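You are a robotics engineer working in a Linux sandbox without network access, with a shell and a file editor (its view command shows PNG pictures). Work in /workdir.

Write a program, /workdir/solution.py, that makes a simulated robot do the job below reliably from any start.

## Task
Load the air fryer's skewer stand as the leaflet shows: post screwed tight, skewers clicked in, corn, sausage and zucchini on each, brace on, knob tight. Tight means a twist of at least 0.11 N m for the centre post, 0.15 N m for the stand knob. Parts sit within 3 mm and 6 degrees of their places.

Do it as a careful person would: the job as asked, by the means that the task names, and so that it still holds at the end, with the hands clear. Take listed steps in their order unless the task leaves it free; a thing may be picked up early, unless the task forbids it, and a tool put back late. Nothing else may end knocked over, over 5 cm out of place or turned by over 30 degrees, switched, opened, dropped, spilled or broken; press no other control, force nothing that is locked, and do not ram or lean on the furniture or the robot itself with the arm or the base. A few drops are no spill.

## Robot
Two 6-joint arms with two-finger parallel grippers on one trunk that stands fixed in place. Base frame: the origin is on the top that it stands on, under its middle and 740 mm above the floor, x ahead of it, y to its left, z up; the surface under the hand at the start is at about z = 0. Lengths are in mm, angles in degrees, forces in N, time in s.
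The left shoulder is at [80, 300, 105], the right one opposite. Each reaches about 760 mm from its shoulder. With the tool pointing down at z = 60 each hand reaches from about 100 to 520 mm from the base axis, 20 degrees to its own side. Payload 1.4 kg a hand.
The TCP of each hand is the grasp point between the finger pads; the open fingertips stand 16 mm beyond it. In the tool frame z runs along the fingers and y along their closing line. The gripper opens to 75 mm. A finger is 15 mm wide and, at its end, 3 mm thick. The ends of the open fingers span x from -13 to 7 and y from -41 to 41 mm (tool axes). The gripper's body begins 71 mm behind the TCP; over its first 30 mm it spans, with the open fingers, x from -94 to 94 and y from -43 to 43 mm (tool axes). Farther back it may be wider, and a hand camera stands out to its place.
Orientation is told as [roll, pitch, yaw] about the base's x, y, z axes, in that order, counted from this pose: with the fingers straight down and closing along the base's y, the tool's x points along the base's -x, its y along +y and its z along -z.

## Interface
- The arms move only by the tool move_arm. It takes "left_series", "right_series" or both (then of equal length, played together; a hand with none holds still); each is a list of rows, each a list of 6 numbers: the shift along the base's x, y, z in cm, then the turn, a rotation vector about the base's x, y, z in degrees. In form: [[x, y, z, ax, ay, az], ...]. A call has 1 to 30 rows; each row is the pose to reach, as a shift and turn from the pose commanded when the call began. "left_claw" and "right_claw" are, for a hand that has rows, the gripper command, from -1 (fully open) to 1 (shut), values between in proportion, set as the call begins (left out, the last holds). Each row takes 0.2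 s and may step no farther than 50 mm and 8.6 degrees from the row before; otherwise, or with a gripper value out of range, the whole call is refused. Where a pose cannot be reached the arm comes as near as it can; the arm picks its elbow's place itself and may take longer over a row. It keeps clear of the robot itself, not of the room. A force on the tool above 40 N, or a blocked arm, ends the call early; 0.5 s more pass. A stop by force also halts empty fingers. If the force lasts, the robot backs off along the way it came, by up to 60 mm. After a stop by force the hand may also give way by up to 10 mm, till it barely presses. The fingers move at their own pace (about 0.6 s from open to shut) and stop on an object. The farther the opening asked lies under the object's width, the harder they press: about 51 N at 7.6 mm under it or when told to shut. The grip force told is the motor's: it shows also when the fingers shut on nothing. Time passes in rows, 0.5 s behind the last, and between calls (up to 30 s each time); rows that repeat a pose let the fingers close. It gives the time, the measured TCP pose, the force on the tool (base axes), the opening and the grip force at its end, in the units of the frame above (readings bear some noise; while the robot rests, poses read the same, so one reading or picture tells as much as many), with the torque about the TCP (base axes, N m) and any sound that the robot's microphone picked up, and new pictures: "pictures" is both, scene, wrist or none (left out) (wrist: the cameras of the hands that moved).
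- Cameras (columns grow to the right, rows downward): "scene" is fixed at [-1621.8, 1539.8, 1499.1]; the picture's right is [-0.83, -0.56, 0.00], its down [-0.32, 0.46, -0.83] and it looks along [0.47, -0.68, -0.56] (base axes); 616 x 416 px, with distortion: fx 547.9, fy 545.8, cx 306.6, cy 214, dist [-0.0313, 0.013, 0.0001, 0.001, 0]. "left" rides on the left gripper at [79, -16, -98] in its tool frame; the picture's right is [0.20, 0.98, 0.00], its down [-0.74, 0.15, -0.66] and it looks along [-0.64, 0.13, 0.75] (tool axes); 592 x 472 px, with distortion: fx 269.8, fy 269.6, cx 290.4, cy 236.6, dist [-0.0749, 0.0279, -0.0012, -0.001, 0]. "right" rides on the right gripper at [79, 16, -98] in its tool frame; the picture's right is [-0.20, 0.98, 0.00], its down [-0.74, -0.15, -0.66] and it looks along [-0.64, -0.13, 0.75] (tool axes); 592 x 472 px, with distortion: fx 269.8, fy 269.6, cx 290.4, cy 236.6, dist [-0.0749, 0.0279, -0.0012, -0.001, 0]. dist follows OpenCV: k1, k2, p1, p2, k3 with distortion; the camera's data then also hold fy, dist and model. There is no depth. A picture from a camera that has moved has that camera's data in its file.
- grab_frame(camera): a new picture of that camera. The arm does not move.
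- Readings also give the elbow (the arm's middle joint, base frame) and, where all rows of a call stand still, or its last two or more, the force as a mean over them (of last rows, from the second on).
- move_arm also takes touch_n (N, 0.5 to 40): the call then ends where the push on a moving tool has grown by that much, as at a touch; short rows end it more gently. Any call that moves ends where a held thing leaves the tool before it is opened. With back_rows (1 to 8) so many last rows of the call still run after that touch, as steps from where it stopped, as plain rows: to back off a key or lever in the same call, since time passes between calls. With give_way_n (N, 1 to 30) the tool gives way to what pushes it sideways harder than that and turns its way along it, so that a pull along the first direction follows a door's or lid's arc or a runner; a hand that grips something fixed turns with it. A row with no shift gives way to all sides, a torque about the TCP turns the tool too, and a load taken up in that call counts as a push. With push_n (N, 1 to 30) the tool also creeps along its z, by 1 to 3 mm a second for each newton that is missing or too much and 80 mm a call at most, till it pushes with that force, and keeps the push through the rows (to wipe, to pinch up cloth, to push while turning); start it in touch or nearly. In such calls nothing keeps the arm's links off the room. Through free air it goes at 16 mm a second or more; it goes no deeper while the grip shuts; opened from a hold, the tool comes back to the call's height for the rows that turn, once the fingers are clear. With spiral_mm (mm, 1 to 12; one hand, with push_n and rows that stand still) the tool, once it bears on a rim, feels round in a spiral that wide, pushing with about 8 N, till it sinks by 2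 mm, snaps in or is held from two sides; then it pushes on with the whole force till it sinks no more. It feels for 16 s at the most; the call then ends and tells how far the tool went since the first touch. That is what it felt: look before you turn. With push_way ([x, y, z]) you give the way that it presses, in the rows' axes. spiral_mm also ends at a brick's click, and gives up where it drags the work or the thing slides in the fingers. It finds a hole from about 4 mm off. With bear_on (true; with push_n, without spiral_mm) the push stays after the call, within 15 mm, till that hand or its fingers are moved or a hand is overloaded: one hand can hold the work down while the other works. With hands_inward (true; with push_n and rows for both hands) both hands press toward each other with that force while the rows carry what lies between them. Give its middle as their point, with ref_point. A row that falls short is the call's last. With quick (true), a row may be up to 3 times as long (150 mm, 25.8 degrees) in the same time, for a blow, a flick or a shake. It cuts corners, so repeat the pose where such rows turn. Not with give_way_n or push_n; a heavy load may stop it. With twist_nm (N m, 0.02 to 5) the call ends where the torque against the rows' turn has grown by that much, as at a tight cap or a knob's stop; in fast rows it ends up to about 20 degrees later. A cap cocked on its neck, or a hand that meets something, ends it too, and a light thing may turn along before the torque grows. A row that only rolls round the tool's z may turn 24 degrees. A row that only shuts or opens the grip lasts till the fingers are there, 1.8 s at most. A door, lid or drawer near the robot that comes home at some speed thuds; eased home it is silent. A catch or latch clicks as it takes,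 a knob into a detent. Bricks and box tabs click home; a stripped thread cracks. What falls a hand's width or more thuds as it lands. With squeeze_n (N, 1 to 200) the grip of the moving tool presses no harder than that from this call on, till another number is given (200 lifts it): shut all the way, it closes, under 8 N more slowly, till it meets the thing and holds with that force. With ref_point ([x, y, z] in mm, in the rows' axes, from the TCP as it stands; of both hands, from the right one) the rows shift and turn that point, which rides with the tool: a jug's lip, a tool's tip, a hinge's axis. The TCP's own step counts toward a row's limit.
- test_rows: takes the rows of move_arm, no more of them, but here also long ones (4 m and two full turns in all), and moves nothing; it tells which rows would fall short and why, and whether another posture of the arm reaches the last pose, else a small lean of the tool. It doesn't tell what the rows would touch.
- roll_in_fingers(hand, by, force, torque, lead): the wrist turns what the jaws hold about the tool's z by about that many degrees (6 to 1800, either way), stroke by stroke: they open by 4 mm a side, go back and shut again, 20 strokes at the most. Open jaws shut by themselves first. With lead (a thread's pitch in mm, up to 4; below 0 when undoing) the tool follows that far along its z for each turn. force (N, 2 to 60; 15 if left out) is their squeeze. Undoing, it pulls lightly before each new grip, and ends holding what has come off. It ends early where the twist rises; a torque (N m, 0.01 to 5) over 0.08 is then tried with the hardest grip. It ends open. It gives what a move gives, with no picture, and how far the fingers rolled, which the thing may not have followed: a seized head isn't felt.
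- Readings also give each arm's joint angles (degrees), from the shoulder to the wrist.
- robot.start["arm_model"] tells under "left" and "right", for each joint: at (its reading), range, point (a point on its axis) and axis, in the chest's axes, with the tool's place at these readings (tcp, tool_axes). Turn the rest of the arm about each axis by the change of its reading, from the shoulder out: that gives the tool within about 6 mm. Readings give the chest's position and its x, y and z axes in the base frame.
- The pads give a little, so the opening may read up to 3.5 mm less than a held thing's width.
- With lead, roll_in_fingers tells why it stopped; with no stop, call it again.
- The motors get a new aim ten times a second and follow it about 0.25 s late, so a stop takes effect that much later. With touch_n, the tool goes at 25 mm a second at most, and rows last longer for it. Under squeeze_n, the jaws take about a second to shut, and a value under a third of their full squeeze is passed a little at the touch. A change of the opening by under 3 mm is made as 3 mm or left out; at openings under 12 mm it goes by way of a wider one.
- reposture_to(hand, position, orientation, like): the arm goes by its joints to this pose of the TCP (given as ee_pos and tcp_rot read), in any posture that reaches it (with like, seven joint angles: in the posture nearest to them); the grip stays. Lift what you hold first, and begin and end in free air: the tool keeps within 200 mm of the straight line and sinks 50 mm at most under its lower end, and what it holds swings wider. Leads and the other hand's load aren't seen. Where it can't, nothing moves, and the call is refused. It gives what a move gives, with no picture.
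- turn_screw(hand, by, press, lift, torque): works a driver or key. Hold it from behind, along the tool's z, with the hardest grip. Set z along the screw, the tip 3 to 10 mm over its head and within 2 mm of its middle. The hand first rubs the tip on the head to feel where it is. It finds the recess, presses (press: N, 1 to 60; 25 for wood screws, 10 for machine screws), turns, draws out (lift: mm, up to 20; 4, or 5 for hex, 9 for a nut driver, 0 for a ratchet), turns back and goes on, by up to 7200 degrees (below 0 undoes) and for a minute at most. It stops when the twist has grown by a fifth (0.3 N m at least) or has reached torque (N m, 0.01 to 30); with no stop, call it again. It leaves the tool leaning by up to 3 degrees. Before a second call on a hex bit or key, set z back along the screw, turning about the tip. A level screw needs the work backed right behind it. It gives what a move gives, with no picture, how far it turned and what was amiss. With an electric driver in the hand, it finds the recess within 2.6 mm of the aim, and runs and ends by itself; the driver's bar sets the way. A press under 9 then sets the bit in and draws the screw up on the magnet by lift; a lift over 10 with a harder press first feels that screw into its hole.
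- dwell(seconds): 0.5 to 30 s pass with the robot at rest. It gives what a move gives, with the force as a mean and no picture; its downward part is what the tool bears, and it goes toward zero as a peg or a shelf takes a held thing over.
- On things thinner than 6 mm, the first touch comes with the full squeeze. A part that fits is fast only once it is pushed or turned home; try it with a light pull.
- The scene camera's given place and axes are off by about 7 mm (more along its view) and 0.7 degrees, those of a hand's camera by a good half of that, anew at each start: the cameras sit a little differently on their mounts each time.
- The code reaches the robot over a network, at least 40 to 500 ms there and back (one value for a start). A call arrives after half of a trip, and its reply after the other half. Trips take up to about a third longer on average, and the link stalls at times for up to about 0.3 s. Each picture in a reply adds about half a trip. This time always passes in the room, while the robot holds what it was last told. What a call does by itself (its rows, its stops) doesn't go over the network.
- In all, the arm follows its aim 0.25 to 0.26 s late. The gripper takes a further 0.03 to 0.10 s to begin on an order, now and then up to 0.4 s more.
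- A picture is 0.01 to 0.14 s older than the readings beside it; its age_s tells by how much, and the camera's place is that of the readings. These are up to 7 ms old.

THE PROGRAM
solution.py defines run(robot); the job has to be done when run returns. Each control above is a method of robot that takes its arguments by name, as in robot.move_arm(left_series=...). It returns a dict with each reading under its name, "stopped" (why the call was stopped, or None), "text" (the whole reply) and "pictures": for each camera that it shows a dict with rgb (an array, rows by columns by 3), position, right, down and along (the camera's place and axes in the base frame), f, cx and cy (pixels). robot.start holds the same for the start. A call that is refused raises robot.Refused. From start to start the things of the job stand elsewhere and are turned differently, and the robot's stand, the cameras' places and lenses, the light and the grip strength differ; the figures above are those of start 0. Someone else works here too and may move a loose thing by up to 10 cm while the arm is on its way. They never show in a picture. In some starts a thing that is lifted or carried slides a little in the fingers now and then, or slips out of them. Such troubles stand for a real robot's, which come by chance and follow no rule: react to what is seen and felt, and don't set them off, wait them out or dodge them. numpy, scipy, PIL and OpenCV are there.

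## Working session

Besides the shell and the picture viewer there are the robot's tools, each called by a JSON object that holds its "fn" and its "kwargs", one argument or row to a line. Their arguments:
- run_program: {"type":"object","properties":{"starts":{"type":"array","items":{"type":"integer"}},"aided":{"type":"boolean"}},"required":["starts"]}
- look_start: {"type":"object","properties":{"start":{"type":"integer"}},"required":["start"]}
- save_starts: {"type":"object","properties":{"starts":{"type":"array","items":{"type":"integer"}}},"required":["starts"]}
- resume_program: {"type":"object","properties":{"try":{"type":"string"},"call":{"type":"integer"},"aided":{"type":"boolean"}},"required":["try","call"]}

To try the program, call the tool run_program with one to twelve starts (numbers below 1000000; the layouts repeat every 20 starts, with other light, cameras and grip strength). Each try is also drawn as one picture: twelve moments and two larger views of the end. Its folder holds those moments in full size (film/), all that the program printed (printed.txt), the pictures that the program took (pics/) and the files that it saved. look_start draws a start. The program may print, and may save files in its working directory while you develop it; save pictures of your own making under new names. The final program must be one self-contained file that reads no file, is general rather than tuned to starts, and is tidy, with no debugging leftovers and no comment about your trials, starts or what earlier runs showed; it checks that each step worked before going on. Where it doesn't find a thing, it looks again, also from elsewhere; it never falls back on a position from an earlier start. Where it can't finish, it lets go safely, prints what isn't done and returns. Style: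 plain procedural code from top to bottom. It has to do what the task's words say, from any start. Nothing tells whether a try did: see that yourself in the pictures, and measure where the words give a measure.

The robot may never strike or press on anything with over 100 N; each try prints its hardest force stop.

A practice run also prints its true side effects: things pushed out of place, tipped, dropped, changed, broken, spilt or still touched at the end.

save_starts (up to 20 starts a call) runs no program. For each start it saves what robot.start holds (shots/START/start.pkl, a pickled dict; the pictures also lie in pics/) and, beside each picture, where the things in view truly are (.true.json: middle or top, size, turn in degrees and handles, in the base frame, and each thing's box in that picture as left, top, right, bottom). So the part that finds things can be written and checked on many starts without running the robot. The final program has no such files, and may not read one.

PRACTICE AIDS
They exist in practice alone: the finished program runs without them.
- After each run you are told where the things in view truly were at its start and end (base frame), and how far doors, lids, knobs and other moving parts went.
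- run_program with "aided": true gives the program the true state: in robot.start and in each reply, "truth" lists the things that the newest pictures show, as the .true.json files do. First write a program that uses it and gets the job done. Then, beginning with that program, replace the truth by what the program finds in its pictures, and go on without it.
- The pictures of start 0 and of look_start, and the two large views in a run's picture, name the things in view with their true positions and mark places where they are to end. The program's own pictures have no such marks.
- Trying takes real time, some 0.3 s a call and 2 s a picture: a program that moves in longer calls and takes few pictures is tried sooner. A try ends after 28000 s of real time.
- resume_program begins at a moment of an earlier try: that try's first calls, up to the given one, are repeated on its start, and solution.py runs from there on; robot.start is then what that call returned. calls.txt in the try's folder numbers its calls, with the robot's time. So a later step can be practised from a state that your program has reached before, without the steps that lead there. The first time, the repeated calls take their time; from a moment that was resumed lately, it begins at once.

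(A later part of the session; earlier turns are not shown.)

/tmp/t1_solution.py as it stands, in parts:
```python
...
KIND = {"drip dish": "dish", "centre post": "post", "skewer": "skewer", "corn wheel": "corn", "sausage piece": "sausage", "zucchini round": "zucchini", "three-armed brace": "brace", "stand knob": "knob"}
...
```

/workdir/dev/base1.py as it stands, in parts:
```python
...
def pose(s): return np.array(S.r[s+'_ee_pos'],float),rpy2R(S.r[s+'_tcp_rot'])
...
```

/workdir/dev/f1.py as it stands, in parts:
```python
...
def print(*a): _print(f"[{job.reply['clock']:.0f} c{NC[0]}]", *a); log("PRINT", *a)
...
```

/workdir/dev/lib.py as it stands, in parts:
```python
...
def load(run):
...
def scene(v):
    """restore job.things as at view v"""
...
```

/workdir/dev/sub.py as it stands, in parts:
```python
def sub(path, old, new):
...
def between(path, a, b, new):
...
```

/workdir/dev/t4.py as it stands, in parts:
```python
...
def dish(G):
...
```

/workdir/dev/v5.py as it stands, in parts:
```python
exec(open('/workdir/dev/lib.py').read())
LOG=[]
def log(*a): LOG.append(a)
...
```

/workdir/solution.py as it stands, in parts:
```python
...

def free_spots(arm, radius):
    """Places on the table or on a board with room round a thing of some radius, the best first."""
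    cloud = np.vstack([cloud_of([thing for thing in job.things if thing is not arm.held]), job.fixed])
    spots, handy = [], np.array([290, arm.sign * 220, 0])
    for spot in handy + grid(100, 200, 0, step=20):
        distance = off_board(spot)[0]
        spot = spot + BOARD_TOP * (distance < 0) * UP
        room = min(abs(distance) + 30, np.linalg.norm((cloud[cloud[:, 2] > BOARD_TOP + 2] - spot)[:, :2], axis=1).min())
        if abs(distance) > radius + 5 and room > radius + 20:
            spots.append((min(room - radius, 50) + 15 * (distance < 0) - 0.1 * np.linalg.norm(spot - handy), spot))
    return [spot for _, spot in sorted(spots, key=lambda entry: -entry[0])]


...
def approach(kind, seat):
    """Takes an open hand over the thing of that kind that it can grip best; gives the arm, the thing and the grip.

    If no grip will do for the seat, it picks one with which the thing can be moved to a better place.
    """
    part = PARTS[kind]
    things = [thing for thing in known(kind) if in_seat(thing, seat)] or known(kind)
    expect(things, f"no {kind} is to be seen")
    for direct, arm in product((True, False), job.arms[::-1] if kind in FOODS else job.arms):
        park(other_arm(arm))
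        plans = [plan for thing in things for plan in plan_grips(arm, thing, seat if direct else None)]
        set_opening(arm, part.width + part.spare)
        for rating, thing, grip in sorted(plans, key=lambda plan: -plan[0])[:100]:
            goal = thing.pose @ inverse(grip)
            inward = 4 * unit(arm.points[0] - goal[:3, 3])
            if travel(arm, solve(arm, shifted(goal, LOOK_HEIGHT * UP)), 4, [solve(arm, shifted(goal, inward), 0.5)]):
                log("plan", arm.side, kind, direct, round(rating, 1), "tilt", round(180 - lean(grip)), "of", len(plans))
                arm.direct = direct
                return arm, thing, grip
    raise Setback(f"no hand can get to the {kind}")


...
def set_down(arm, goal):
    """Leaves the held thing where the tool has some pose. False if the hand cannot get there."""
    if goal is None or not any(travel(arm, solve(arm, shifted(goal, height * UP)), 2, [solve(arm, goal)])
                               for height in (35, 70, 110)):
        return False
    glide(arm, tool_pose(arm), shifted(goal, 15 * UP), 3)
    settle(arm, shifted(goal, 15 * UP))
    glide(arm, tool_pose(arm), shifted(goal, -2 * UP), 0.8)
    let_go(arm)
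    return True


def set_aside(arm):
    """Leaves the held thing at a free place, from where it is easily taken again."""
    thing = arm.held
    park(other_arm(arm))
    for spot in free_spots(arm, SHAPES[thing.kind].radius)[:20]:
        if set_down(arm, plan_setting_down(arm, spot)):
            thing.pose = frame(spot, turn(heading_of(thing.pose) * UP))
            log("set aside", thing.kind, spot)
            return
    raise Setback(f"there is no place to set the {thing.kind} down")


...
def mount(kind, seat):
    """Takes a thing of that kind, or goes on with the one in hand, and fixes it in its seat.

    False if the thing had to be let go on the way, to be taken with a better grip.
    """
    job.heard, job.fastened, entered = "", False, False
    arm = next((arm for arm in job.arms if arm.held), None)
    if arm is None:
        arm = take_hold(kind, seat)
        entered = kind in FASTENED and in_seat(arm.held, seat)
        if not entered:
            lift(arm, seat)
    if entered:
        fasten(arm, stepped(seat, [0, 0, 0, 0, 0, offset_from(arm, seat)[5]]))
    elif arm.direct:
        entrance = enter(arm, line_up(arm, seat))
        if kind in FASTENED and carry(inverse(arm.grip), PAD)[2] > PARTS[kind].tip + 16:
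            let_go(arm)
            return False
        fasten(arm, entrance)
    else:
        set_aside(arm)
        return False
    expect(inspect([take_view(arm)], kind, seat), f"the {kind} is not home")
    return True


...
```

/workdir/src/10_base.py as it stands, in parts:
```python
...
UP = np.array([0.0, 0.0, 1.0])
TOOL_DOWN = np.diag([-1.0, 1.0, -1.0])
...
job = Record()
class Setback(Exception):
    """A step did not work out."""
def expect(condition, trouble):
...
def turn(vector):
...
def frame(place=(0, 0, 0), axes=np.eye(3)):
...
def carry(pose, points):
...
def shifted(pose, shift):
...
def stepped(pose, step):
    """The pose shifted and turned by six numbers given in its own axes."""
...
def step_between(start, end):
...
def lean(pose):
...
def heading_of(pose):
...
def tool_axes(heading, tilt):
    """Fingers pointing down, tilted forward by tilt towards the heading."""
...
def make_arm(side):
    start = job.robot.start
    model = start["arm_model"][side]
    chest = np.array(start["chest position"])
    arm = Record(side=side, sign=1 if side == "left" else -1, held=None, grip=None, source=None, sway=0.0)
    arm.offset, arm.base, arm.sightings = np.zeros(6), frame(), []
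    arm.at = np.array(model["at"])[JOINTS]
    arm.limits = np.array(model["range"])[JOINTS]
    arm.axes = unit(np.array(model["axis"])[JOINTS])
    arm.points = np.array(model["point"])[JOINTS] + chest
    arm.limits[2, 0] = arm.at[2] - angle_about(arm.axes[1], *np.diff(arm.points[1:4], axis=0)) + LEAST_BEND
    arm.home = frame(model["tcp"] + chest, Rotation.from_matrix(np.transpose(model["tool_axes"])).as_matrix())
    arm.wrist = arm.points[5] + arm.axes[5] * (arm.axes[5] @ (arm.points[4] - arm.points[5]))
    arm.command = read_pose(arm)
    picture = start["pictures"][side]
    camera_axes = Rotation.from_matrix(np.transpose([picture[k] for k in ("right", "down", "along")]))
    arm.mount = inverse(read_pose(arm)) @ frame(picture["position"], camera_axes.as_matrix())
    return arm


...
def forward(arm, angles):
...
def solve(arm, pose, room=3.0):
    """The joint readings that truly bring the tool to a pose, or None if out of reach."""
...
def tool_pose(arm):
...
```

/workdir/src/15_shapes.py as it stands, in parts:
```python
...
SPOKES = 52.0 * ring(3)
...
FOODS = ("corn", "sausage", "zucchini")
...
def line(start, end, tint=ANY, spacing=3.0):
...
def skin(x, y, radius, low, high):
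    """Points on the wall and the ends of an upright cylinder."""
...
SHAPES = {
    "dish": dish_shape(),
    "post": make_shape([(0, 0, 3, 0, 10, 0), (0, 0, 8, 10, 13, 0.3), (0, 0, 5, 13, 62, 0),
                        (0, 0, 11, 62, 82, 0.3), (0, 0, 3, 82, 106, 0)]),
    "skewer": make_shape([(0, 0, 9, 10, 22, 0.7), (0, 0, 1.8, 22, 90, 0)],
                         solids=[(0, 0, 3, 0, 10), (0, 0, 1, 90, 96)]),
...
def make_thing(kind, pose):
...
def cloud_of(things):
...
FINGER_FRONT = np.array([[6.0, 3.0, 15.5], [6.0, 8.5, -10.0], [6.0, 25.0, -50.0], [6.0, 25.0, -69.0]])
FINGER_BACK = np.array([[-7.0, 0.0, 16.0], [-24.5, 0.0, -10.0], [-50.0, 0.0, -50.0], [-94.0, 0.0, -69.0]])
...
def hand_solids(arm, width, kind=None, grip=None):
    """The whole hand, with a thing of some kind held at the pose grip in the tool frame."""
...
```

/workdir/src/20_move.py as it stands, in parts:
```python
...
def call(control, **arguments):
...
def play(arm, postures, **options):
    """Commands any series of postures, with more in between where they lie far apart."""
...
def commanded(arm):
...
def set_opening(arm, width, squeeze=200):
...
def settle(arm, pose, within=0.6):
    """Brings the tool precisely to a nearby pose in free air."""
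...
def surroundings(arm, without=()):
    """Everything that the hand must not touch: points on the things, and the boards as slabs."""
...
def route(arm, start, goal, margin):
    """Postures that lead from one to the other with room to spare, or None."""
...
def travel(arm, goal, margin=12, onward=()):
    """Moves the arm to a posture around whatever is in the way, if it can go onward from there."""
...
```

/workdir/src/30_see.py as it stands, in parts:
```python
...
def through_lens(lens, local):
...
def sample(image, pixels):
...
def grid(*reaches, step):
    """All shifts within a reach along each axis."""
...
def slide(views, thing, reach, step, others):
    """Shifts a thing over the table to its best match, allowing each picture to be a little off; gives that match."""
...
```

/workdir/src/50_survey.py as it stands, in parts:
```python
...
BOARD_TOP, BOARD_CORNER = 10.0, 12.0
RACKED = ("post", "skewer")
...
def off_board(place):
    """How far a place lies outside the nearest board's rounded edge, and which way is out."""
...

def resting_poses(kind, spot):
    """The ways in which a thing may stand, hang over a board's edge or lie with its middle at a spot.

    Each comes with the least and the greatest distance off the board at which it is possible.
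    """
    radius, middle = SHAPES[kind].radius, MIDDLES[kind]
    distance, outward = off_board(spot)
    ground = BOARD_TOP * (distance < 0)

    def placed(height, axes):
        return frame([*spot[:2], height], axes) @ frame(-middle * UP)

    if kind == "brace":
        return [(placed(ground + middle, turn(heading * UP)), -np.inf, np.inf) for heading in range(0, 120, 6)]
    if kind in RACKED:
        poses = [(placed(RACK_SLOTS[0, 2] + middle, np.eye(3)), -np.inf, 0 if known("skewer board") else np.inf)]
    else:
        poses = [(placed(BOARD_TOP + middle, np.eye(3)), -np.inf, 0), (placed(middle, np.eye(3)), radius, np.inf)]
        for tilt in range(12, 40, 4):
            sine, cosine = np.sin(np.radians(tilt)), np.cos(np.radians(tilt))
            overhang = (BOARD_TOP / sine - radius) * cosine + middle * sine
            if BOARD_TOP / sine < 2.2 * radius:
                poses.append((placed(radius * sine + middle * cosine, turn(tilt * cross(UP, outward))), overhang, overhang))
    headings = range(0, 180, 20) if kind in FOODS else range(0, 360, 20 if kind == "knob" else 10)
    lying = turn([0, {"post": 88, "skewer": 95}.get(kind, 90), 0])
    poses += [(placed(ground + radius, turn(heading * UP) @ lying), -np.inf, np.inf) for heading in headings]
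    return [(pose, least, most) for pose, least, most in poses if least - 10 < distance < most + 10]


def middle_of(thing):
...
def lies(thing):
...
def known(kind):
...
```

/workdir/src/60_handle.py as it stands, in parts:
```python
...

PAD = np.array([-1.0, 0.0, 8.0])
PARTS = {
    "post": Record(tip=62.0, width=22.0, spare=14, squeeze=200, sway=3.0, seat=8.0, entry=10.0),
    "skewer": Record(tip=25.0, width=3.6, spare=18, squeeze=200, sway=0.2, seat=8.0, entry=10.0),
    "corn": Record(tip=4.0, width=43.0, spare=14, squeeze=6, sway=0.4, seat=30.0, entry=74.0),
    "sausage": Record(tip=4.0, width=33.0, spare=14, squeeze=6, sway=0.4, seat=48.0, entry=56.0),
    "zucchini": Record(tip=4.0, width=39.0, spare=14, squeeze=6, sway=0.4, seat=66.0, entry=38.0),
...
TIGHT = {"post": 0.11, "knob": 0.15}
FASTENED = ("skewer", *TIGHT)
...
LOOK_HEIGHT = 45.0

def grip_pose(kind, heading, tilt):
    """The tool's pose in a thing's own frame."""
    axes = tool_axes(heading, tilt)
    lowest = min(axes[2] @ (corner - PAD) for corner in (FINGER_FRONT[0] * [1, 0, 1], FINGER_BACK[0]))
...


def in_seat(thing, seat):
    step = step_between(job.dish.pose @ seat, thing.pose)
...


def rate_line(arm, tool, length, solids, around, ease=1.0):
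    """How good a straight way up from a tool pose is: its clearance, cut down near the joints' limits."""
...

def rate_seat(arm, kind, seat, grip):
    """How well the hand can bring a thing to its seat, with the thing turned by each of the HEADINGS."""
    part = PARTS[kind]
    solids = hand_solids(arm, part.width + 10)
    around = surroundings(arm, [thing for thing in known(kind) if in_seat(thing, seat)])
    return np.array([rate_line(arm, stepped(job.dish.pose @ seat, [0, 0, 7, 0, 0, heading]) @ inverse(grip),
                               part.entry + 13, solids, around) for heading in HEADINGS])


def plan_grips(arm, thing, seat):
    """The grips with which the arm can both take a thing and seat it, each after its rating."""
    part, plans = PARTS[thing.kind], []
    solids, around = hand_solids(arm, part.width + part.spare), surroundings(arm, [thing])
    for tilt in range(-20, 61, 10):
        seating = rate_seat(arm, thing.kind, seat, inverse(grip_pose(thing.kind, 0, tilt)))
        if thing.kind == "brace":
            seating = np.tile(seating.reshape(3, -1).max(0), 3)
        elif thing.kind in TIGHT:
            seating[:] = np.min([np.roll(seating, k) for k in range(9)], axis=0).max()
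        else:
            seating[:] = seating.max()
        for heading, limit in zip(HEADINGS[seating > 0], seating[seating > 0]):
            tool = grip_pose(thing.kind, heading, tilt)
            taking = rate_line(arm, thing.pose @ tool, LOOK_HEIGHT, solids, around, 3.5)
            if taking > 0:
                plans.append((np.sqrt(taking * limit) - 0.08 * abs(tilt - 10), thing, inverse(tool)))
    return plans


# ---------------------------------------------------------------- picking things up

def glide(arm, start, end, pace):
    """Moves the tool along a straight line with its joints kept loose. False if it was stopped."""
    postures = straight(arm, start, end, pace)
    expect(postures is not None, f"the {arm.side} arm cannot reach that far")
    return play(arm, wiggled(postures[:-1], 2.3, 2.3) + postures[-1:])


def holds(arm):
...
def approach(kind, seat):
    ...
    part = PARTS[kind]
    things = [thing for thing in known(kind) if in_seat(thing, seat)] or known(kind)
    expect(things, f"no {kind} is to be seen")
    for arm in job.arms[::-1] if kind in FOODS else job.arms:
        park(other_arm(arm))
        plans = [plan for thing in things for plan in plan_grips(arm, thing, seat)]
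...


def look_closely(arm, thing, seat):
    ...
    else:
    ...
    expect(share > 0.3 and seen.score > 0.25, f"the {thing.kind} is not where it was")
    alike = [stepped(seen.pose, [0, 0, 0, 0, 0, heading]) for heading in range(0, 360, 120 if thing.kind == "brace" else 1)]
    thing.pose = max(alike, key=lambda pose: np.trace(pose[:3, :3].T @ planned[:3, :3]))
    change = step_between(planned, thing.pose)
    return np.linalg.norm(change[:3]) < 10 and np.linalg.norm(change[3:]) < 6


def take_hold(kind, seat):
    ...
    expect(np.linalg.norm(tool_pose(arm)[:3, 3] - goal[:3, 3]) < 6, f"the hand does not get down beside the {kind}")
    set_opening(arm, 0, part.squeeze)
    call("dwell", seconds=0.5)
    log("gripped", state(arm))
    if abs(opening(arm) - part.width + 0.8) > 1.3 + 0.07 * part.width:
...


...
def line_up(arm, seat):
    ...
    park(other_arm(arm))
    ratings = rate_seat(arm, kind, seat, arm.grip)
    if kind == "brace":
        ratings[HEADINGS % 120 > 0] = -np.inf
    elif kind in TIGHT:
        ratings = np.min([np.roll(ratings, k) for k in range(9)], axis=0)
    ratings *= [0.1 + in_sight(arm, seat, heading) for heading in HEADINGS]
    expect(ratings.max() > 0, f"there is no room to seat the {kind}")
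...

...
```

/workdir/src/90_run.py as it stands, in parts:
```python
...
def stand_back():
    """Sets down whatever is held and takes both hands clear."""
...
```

View /tmp/m.png

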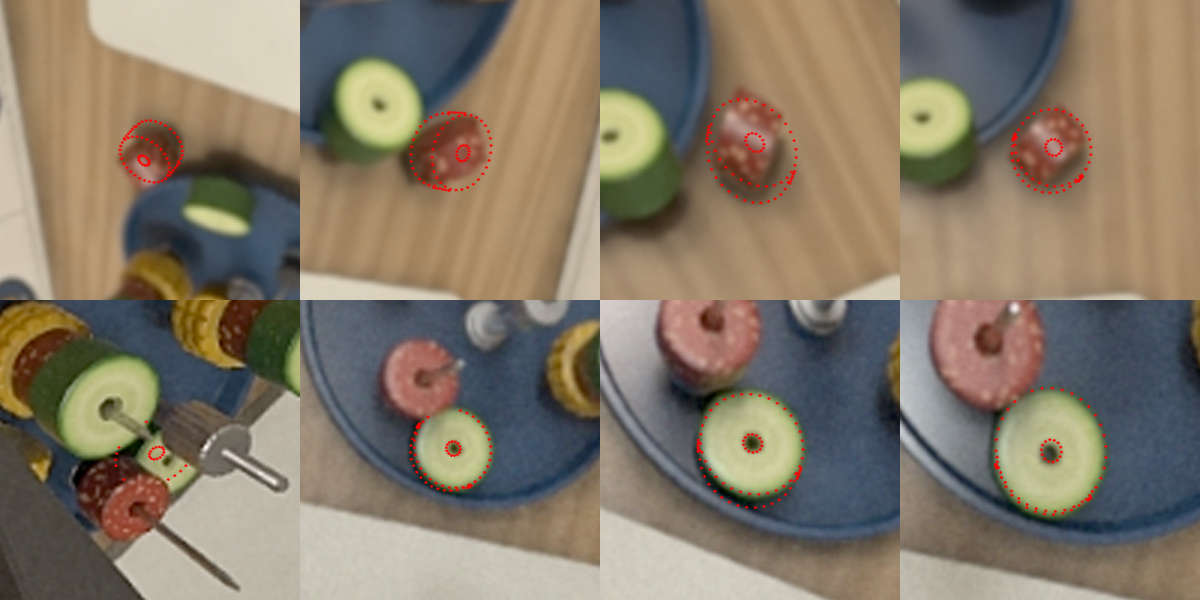

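```bash
cd /workdir && python3 - <<'E'
exec(open('dev/sub.py').read())
S='src/50_survey.py';H='src/60_handle.py';M='src/70_mount.py';R='src/90_run.py';V='src/20_move.py';B='src/10_base.py';P='src/15_shapes.py'
sub(S,'''def resting_poses(kind, spot):''','''def ground_at(place):
    return BOARD_TOP if off_board(place)[0] < 0 else DISH_FLOOR * (off_dish(place) < -5)


def lowest_point(thing):
    return min(cloud_of([thing]), key=lambda point: point[2])


def resting_poses(kind, spot):''')
sub(S,'''    floor = DISH_FLOOR * (off_dish(spot) < -5)
    ground, anywhere = BOARD_TOP if distance < 0 else floor, (-np.inf, np.inf)
''','''    ground, anywhere = ground_at(spot), (-np.inf, np.inf)
''')
sub(S,'''        poses = [(leaning(BOARD_TOP, 0, outward), -np.inf, 0), (leaning(floor, 0, outward), radius, np.inf)]
''','''        poses = [(leaning(BOARD_TOP, 0, outward), -np.inf, 0), (leaning(ground, 0, outward), radius, np.inf)]
''')
sub(S,'''                thing = tipped if tipped.score > level.score + 0.03 else level
''','''                sunk = ground_at(lowest_point(tipped)) - lowest_point(tipped)[2]
                thing = tipped if tipped.score > level.score + 0.03 and sunk < 4 else level
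''')
between(H,'def grip_pose','def in_seat','''def grip_pose(kind, heading, tilt, tip=None):
    """The tool's pose in a thing's own frame, with the fingertips at some height on it."""
    axes = tool_axes(heading, tilt)
    return frame(((tip or PARTS[kind].tip) - ((TIPS - PAD) @ axes[2]).min()) * UP - axes @ PAD, axes)


def grip_on(thing, heading, tilt):
    """The tool's pose in a thing's own frame; a lying rod is pinched high up, with the fingertips on the ground."""
    if not fallen(thing):
        return grip_pose(thing.kind, heading, tilt)
    tool = thing.pose @ grip_pose(thing.kind, heading, tilt, PARTS["post"].tip)
    tips = carry(tool, TIPS)
    return inverse(thing.pose) @ shifted(tool, np.clip(ground_at(tips[0]) + 2 - tips[:, 2].min(), 0, 8.5) * UP)


def fallen(thing):
    return thing.kind in RACKED and lies(thing)


def firm(kind, grip):
    """Whether a grip is good enough to press or screw a thing home."""
    return carry(inverse(grip), PAD)[2] < PARTS[kind].tip + 16 and (kind not in TIGHT or lean(grip) > 135)


''')
sub(H,'PAD = np.array([-1.0, 0.0, 8.0])\n','PAD = np.array([-1.0, 0.0, 8.0])\nTIPS = np.array([FINGER_FRONT[0], FINGER_BACK[0]]) * [1, 0, 1]\n')
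between(H,'def rate_seat','def free_spots','''def rate_seat(arm, kind, seat, grip):
    """How well the hand can bring a thing to its seat, with the thing turned by each of the HEADINGS."""
    part = PARTS[kind]
    solids = hand_solids(arm, part.width + 10)
    around = surroundings(arm, [thing for thing in known(kind) if in_seat(thing, seat)])
    return np.array([rate_line(arm, stepped(job.dish.pose @ seat, [0, 0, 7, 0, 0, heading]) @ inverse(grip),
                               part.entry + 13, solids, around) for heading in HEADINGS])


def rate_mounting(arm, kind, seat, grip):
    """Like rate_seat, but a thing that is to be screwed with this grip needs room for a quarter turn."""
    ratings = rate_seat(arm, kind, seat, grip)
    return np.min([np.roll(ratings, k) for k in range(9 if kind in TIGHT and firm(kind, grip) else 1)], axis=0)


def rate_headings(arm, thing, seat, tilt):
    """How well a thing can be seated if it is gripped at some tilt and at each of the HEADINGS."""
    ratings = rate_mounting(arm, thing.kind, seat, inverse(grip_on(thing, 0, tilt)))
    return np.tile(ratings.reshape(3, -1).max(0), 3) if thing.kind == "brace" else np.full(len(HEADINGS), ratings.max())


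def plan_grips(arm, thing, seat):
    """The grips with which the arm can take a thing and, if given a seat, seat it; each after its rating."""
    part, plans = PARTS[thing.kind], []
    solids, around = hand_solids(arm, part.width + part.spare), surroundings(arm, [thing])
    tilts = range(-130, 131, 10) if seat is None else range(50, 71, 5) if fallen(thing) else range(-20, 61, 10)
    for tilt in tilts:
        limits = np.full(len(HEADINGS), 15.0) if seat is None else rate_headings(arm, thing, seat, tilt)
        for heading, limit in zip(HEADINGS[limits > 0], limits[limits > 0]):
            tool = grip_on(thing, heading, tilt)
            taking = rate_line(arm, thing.pose @ tool, LOOK_HEIGHT, solids, around, 3.5)
            if taking > 0 and (not fallen(thing) or abs((thing.pose @ tool)[2, 1]) < 0.1):
                rating = np.sqrt(taking * limit) - 0.08 * abs(tilt - 10) + job.random.normal(0, 0.5 * job.attempt)
                plans.append((rating, thing, inverse(tool)))
    return plans


''')
between(H,'def free_spots','# ---------------------------------------------------------------- picking','''def free_spots(arm):
    """Places on the table or on a board with room for the held thing, the best first."""
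    radius = 55 if arm.held.kind in RACKED else SHAPES[arm.held.kind].radius
    cloud = np.vstack([cloud_of([thing for thing in job.things if thing is not arm.held]), job.fixed])
    cloud, handy, spots = cloud[cloud[:, 2] > BOARD_TOP + 2], np.array([270, arm.sign * 220, 0]), []
    for spot in handy + grid(100, 260, 0, step=20):
        edge, room = abs(off_board(spot)[0]) - radius, np.linalg.norm((cloud - spot)[:, :2], axis=1).min() - radius
        if edge > 0 and room > 15 and off_dish(spot) > radius:
            worth = min(room, edge + 30, 50) + 1.5 * ground_at(spot) - 0.1 * np.linalg.norm(spot - handy)
            spots.append((worth, spot + ground_at(spot) * UP))
    return [spot for _, spot in sorted(spots, key=lambda entry: -entry[0])]


def plan_setting_down(arm, spot):
    """The tool's best pose to leave the held thing at a spot and the pose that the thing will rest in, or None.

    A rod is laid so that it can be taken at a slant; other things are left so that they tip upright.
    """
    kind, plans = arm.held.kind, [(0, None)]
    solids, around = hand_solids(arm, PARTS[kind].width + 10), surroundings(arm)
    level = lying(kind) if kind in RACKED else np.eye(3)
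    tilts = [0] if kind in RACKED else range(-40, 41, 20)
    for heading, tilt, flip in product(HEADINGS, tilts, (0, 180) if kind in FOODS else (0,)):
        left, resting = [make_thing(kind, frame(spot, turn(heading * UP) @ axes) @ frame(-SHAPES[kind].height / 2 * UP))
                         for axes in (level @ turn((flip + tilt) * arm.grip[1, :3]), level)]
        for thing in (left, resting):
            thing.pose = shifted(thing.pose, (spot - lowest_point(thing))[2] * UP)
        tools = [left.pose @ inverse(arm.grip)] + [resting.pose @ grip_on(resting, 0, 60)] * (kind in RACKED)
        rating = min(rate_line(arm, shifted(tool, 2 * UP), LOOK_HEIGHT, solids, around, 3.5) for tool in tools)
        plans.append((rating * (1 - 0.012 * abs(tilt)) * lean(tools[0]) / 180, (tools[0], resting.pose)))
    return max(plans, key=lambda plan: plan[0])[1]


''')
sub(H,'''    for spot in free_spots(arm, SHAPES[thing.kind].radius)[:20]:
        if set_down(arm, plan_setting_down(arm, spot)):
            thing.pose = frame(spot, turn(heading_of(thing.pose) * UP))
''','''    for spot in free_spots(arm)[:30]:
        plan = plan_setting_down(arm, spot)
        if plan and set_down(arm, plan[0]):
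            thing.pose = plan[1]
''')
sub(H,'''    if goal is None or not any(travel(arm, solve(arm, shifted(goal, height * UP)), 2, [solve(arm, goal)])
                               for height in (35, 70, 110)):
''','''    if not any(travel(arm, solve(arm, shifted(goal, height * UP)), 2, [solve(arm, goal)]) for height in (35, 70, 110)):
''')
sub(H,'''    things = [thing for thing in known(kind) if in_seat(thing, seat)] or known(kind)
    expect(things, f"no {kind} is to be seen")
''','''    things = [thing for thing in known(kind) if in_seat(thing, seat)]
    things = things or [thing for thing in known(kind) if off_dish(thing.pose[:3, 3]) < 0 or fallen(thing)] or known(kind)
    expect(things, f"no {kind} is to be seen")
''')
sub(H,'''        plans = [plan for thing in things for plan in plan_grips(arm, thing, seat if direct else None)]
''','''        plans = [plan for thing in things if direct or fallen(thing) or kind not in RACKED
                 for plan in plan_grips(arm, thing, seat if direct else None)]
''')
sub(H,'''    ratings = rate_seat(arm, kind, seat, arm.grip)
    if kind == "brace":
        ratings[HEADINGS % 120 > 0] = -np.inf
    elif kind in TIGHT:
        ratings = np.min([np.roll(ratings, k) for k in range(9)], axis=0)
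''','''    ratings = rate_mounting(arm, kind, seat, arm.grip)
    if kind == "brace":
        ratings[HEADINGS % 120 > 0] = -np.inf
''')
sub(H,'''    set_opening(arm, 0, part.squeeze)
    call("dwell", seconds=0.5)
''','''    if fallen(thing) and kind == "skewer":
        glide(arm, goal, shifted(goal, -6 * UP), 1)
    set_opening(arm, 0, part.squeeze)
    call("dwell", seconds=0.5)
''')
sub(M,'if kind in FASTENED and carry(inverse(arm.grip), PAD)[2] > PARTS[kind].tip + 16:','if kind in FASTENED and not firm(kind, arm.grip):')
E
./build.sh f1 && python3 dev/names.py; grep -n "def take_hold" -A28 src/60_handle.py
```

```text
2080 solution.py
unused ['jtorque', 'restore', 'truth_things']
191:def take_hold(kind, seat):
192-    """Grips a thing of that kind where it is; gives the arm."""
193-    part = PARTS[kind]
194-    for _ in range(3):
195-        arm, thing, grip = approach(kind, seat)
196-        if look_closely(arm, thing, seat):
197-            break
198-    goal = thing.pose @ inverse(grip)
199-    expect(glide(arm, tool_pose(arm), goal, 5), f"the hand bumped beside the {kind}")
200-    settle(arm, goal, 1.5)
201-    expect(np.linalg.norm(tool_pose(arm)[:3, 3] - goal[:3, 3]) < 6, f"the hand does not get down beside the {kind}")
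202-    if fallen(thing) and kind == "skewer":
203-        glide(arm, goal, shifted(goal, -6 * UP), 1)
204-    set_opening(arm, 0, part.squeeze)
205-    call("dwell", seconds=0.5)
206-    log("gripped", state(arm))
207-    if abs(opening(arm) - part.width + 0.8) > 1.3 + 0.07 * part.width:
208-        set_opening(arm, part.width + part.spare)
209-        raise Setback(f"the fingers missed the {kind}")
210-    arm.held, arm.source = thing, tool_pose(arm)
211-    arm.grip, arm.sway = inverse(arm.source) @ thing.pose, 3.0 if lean(thing.pose) > 3 else part.sway
212-    return arm
213-
214-
215-def lift(arm, seat):
216-    """Takes the thing straight up; a long one that slides down in the fingers is lifted that much more."""
217-    thing, height = arm.held, 35.0
218-    if in_seat(thing, seat):
219-        height = PARTS[thing.kind].entry + 15 - offset_from(arm, seat)[2]
```

```bash
cd /workdir && python3 - <<'E'
exec(open('dev/sub.py').read())
S='src/50_survey.py';H='src/60_handle.py'
sub(S,'''def refined(views, thing, others, sway):
    """A better match near a thing's pose: turned and shifted on its ground, and tipped by up to sway."""
    thing, pivot = make_thing(thing.kind, thing.pose), frame(middle_of(thing)[:3, 3])
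''','''def turned_like(thing, pose):
    """Of the poses that look the same as the thing's, the one nearest to a given pose."""
    headings = range(0, 360, 120 if thing.kind == "brace" else 1)
    return max((stepped(thing.pose, [0, 0, 0, 0, 0, heading]) for heading in headings),
               key=lambda alike: np.trace(alike[:3, :3].T @ pose[:3, :3]))


def refined(views, rough, others, sway):
    """A better match near a thing's pose: turned and shifted on its ground, and tipped by up to sway."""
    thing, pivot = make_thing(rough.kind, rough.pose), frame(middle_of(rough)[:3, 3])
''')
sub(S,'''    thing.score = slide(views, thing, 4, 1, others) - 0.06 * lies(thing)
    return thing
''','''    thing.pose = turned_like(thing, rough.pose)
    thing.score = slide(views, thing, 4, 1, others) - 0.06 * lies(thing)
    return thing
''')
between(H,'    alike = [stepped(seen.pose','    change = step_between(planned','    thing.pose = turned_like(seen, planned)\n')
E
cat > dev/f4.py <<'E'
DROP = dict(phase=None)
DR = np.random.default_rng(int(time.time() * 1000) % 2 ** 31)
ATTEMPTS = 5
def natural(): return any(t["name"] == "drip dish" and t["centre"][:2] == [265.0, 69.0] for t in job.robot.start["truth"])
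def drop(arm, phase):
    if DROP["phase"] == phase:
        DROP["phase"] = None
        log("DROP", arm.held.kind, phase, (tool_pose(arm) @ arm.grip)[:3, 3], "dish", job.dish.pose[:3, 3])
        set_opening(arm, PARTS[arm.held.kind].width + 20); set_opening(arm, 0, PARTS[arm.held.kind].squeeze)
        raise Setback(f"INJECTED drop at {phase}")
_carry_out, _lift, _travel, _note = carry_out, lift, travel, note
def carry_out(kind, seat):
    if natural(): return _carry_out(kind, seat)
    if kind not in RACKED: raise Setback("end of scenario")
    DROP["phase"] = DR.choice(["lift", "carry", "carry", "carry", "slide early", "slide late"]); DROP["kind"] = kind
    try: _carry_out(kind, seat)
    except Setback as e:
        print("GAVE UP", e); stand_back()
        if kind == "skewer": raise
def lift(arm, seat):
    if str(DROP["phase"]).startswith("slide"):
        late = DROP["phase"] == "slide late"; DROP["phase"] = None
        d = DR.uniform(24, 34) if arm.held.kind == "post" else DR.uniform(8, 14) if late else DR.uniform(15, 35)
        late = late and d < 15
        log("SLIDE", arm.held.kind, round(d), "late" if late else "early")
        set_opening(arm, PARTS[arm.held.kind].width + 10); settle(arm, shifted(arm.source, d * UP)); set_opening(arm, 0)
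        if late: return glide(arm, tool_pose(arm), shifted(arm.source, (35 + d) * UP), 3)
        real = glide
        def once(arm, a, b, pace):
            globals()["glide"] = real
            return real(arm, tool_pose(arm), b, pace)
        globals()["glide"] = once
    _lift(arm, seat); drop(arm, "lift")
def travel(arm, goal, margin=12, onward=()):
    if arm.held and DROP["phase"] == "carry" and goal is not None:
        p = route(arm, commanded(arm), goal, margin)
        if p: play(arm, p[:max(1, int(len(p) * DR.uniform(0.15, 0.7)))]); drop(arm, "carry")
    return _travel(arm, goal, margin, onward)
def note(name, views, things, *a):
    _note(name, views, things, *a)
    if name == "survey" and "kind" in DROP:
        T = {tuple(np.round(np.array(t["centre"]) / 4)): t for t in job.truth if KIND.get(t["name"]) == DROP["kind"]}
        for t in T.values(): log("  TRUE", DROP["kind"], carry(job.C, t["centre"]).round(), "dish frame", carry(inverse(job.dish.pose) @ job.C, t["centre"]).round(), "z", t["foot_top_z"], "tilt", t["tilt"], "yaw", t["yaw"])
E
cat > dev/p2.py <<'E'
import sys; sys.argv=sys.argv[:1]; __name__='x'
exec(open('/workdir/dev/v5.py').read())
V=load('026_start118'); v=[v for v in V if v.rec['call']>=240][0]; scene(v); job.left.held=job.right.held=None
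job.fixed = np.vstack([skin(0, 0, 60, 0, 400)] + [skin(*arm.points[0][:2], 45, 0, 130) for arm in job.arms])[::7]
print([(t.kind,t.mounted) for t in job.things if t.kind in RACKED])
job.reply=dict(job.reply)
for oa in job.arms:
    p=forward(oa,np.array([-35.0,-25,95,80,90,0])); job.reply[oa.side+'_ee_pos']=p[:3,3]; job.reply[oa.side+'_tcp_rot']=Rotation.from_matrix(p[:3,:3]@TOOL_DOWN).as_euler('xyz',degrees=True)
a=job.left
for kind,seat in (('skewer',frame(SPOKES[2]+8*UP)),('skewer',frame(SPOKES[1]+8*UP)),('post',frame(8*UP))):
  if kind=='post': job.things=[t for t in job.things if not t.mounted]
  for h in range(0,360,60):
    t0=time.time()
    pose=[p for p,_,_ in resting_poses(kind,np.array([215.,290,0])) if lean(p)>60][h//10]; t=make_thing(kind,pose); job.things.append(t)
    D=plan_grips(a,t,seat); G=plan_grips(a,t,None)
    out=[kind,h,'direct',len(D),[(round(float(p[0]),1),round(180-lean(p[2]))) for p in sorted(D,key=lambda p:-p[0])[:1]],'stage',len(G)]
    if G:
        r,_,g=max(G,key=lambda p:p[0]); a.held,a.grip=t,g; out+=[round(r,1),round(180-lean(g))]
        F=free_spots(a); out+=['spots',len(F)]
        for k,s in enumerate(F[:30]):
            pl=plan_setting_down(a,s)
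            if pl: 
                t.pose=pl[1]; a.held=None; out+=[k,s,round(heading_of(pl[1])),len(plan_grips(a,t,seat))]; break
        a.held=None
    print(*out,round(time.time()-t0),flush=True); job.things.remove(t)
E
python3 dev/p2.py
```

```text
[('skewer', False), ('skewer', False), ('post', True)]
skewer 0 direct 0 [] stage 3 1.6 120 spots 20 0 [330. 480.   0.] 120 4 1
skewer 60 direct 3 [(6.3, 70)] stage 11 6.3 70 spots 20 0 [330. 480.   0.] 120 4 2
skewer 120 direct 0 [] stage 2 -9.0 130 spots 20 0 [330. 480.   0.] 130 4 2
skewer 180 direct 0 [] stage 2 -3.2 110 spots 20 4
skewer 240 direct 5 [(5.3, 65)] stage 16 5.1 50 spots 20 3
skewer 300 direct 0 [] stage 7 1.2 120 spots 20 0 [330. 480.   0.] 120 4 1
skewer 0 direct 0 [] stage 3 1.6 120 spots 20 0 [330. 480.   0.] 120 4 1
skewer 60 direct 3 [(6.2, 65)] stage 11 6.3 70 spots 20 0 [330. 480.   0.] 120 4 2
skewer 120 direct 0 [] stage 2 -9.0 130 spots 20 0 [330. 480.   0.] 130 4 2
skewer 180 direct 0 [] stage 2 -3.2 110 spots 20 4
skewer 240 direct 5 [(5.3, 65)] stage 16 5.1 50 spots 20 3
skewer 300 direct 0 [] stage 7 1.2 120 spots 20 0 [330. 480.   0.] 120 4 1
post 0 direct 0 [] stage 2 1.9 80 spots 20 0 [330. 480.   0.] 110 5 1
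post 60 direct 5 [(7.6, 55)] stage 15 7.2 60 spots 20 0 [330. 480.   0.] 110 5 2
post 120 direct 5 [(5.9, 55)] stage 15 5.9 60 spots 20 0 [330. 480.   0.] 110 5 2
post 180 direct 0 [] stage 3 -0.4 90 spots 20 0 [330. 480.   0.] 130 5 2
post 240 direct 5 [(6.3, 60)] stage 15 6.3 60 spots 20 0 [330. 480.   0.] 110 5 2
post 300 direct 4 [(7.2, 60)] stage 13 7.2 60 spots 20 0 [330. 480.   0.] 110 5 2
```

```bash
cd /workdir && cat > dev/top.py <<'E'
exec(open('/workdir/dev/lib.py').read())
ims=[]
for s in range(20):
    st=pickle.load(open(f'/workdir/shots/{s}/start.pkl','rb')); p=st['pictures']['scene']
    x,y=np.meshgrid(np.arange(700,-201,-4.),np.arange(900,-901,-4.),indexing='ij'); P=np.stack([x,y,0*x],-1)
    A=np.transpose([p[k] for k in('right','down','along')]); px=through_lens(p,(P-p['position'])@A)
    im=sample(p['rgb'],px)[:,:,::-1].copy(); im=(255*(im/255.)**.7).astype('uint8')
    for yy in (-530,530): cv2.line(im,(int((900-yy)/4),0),(int((900-yy)/4),225),(0,0,255),1)
    for xx in (115,425): cv2.line(im,(0,int((700-xx)/4)),(450,int((700-xx)/4)),(0,0,255),1)
    cv2.putText(im,str(s),(5,15),0,.5,(0,255,255)); ims.append(im)
cv2.imwrite('/tmp/m.png',np.vstack([np.hstack(ims[k:k+4]) for k in range(0,20,4)]))
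E
python3 dev/top.py
```

```text
(no output)
```

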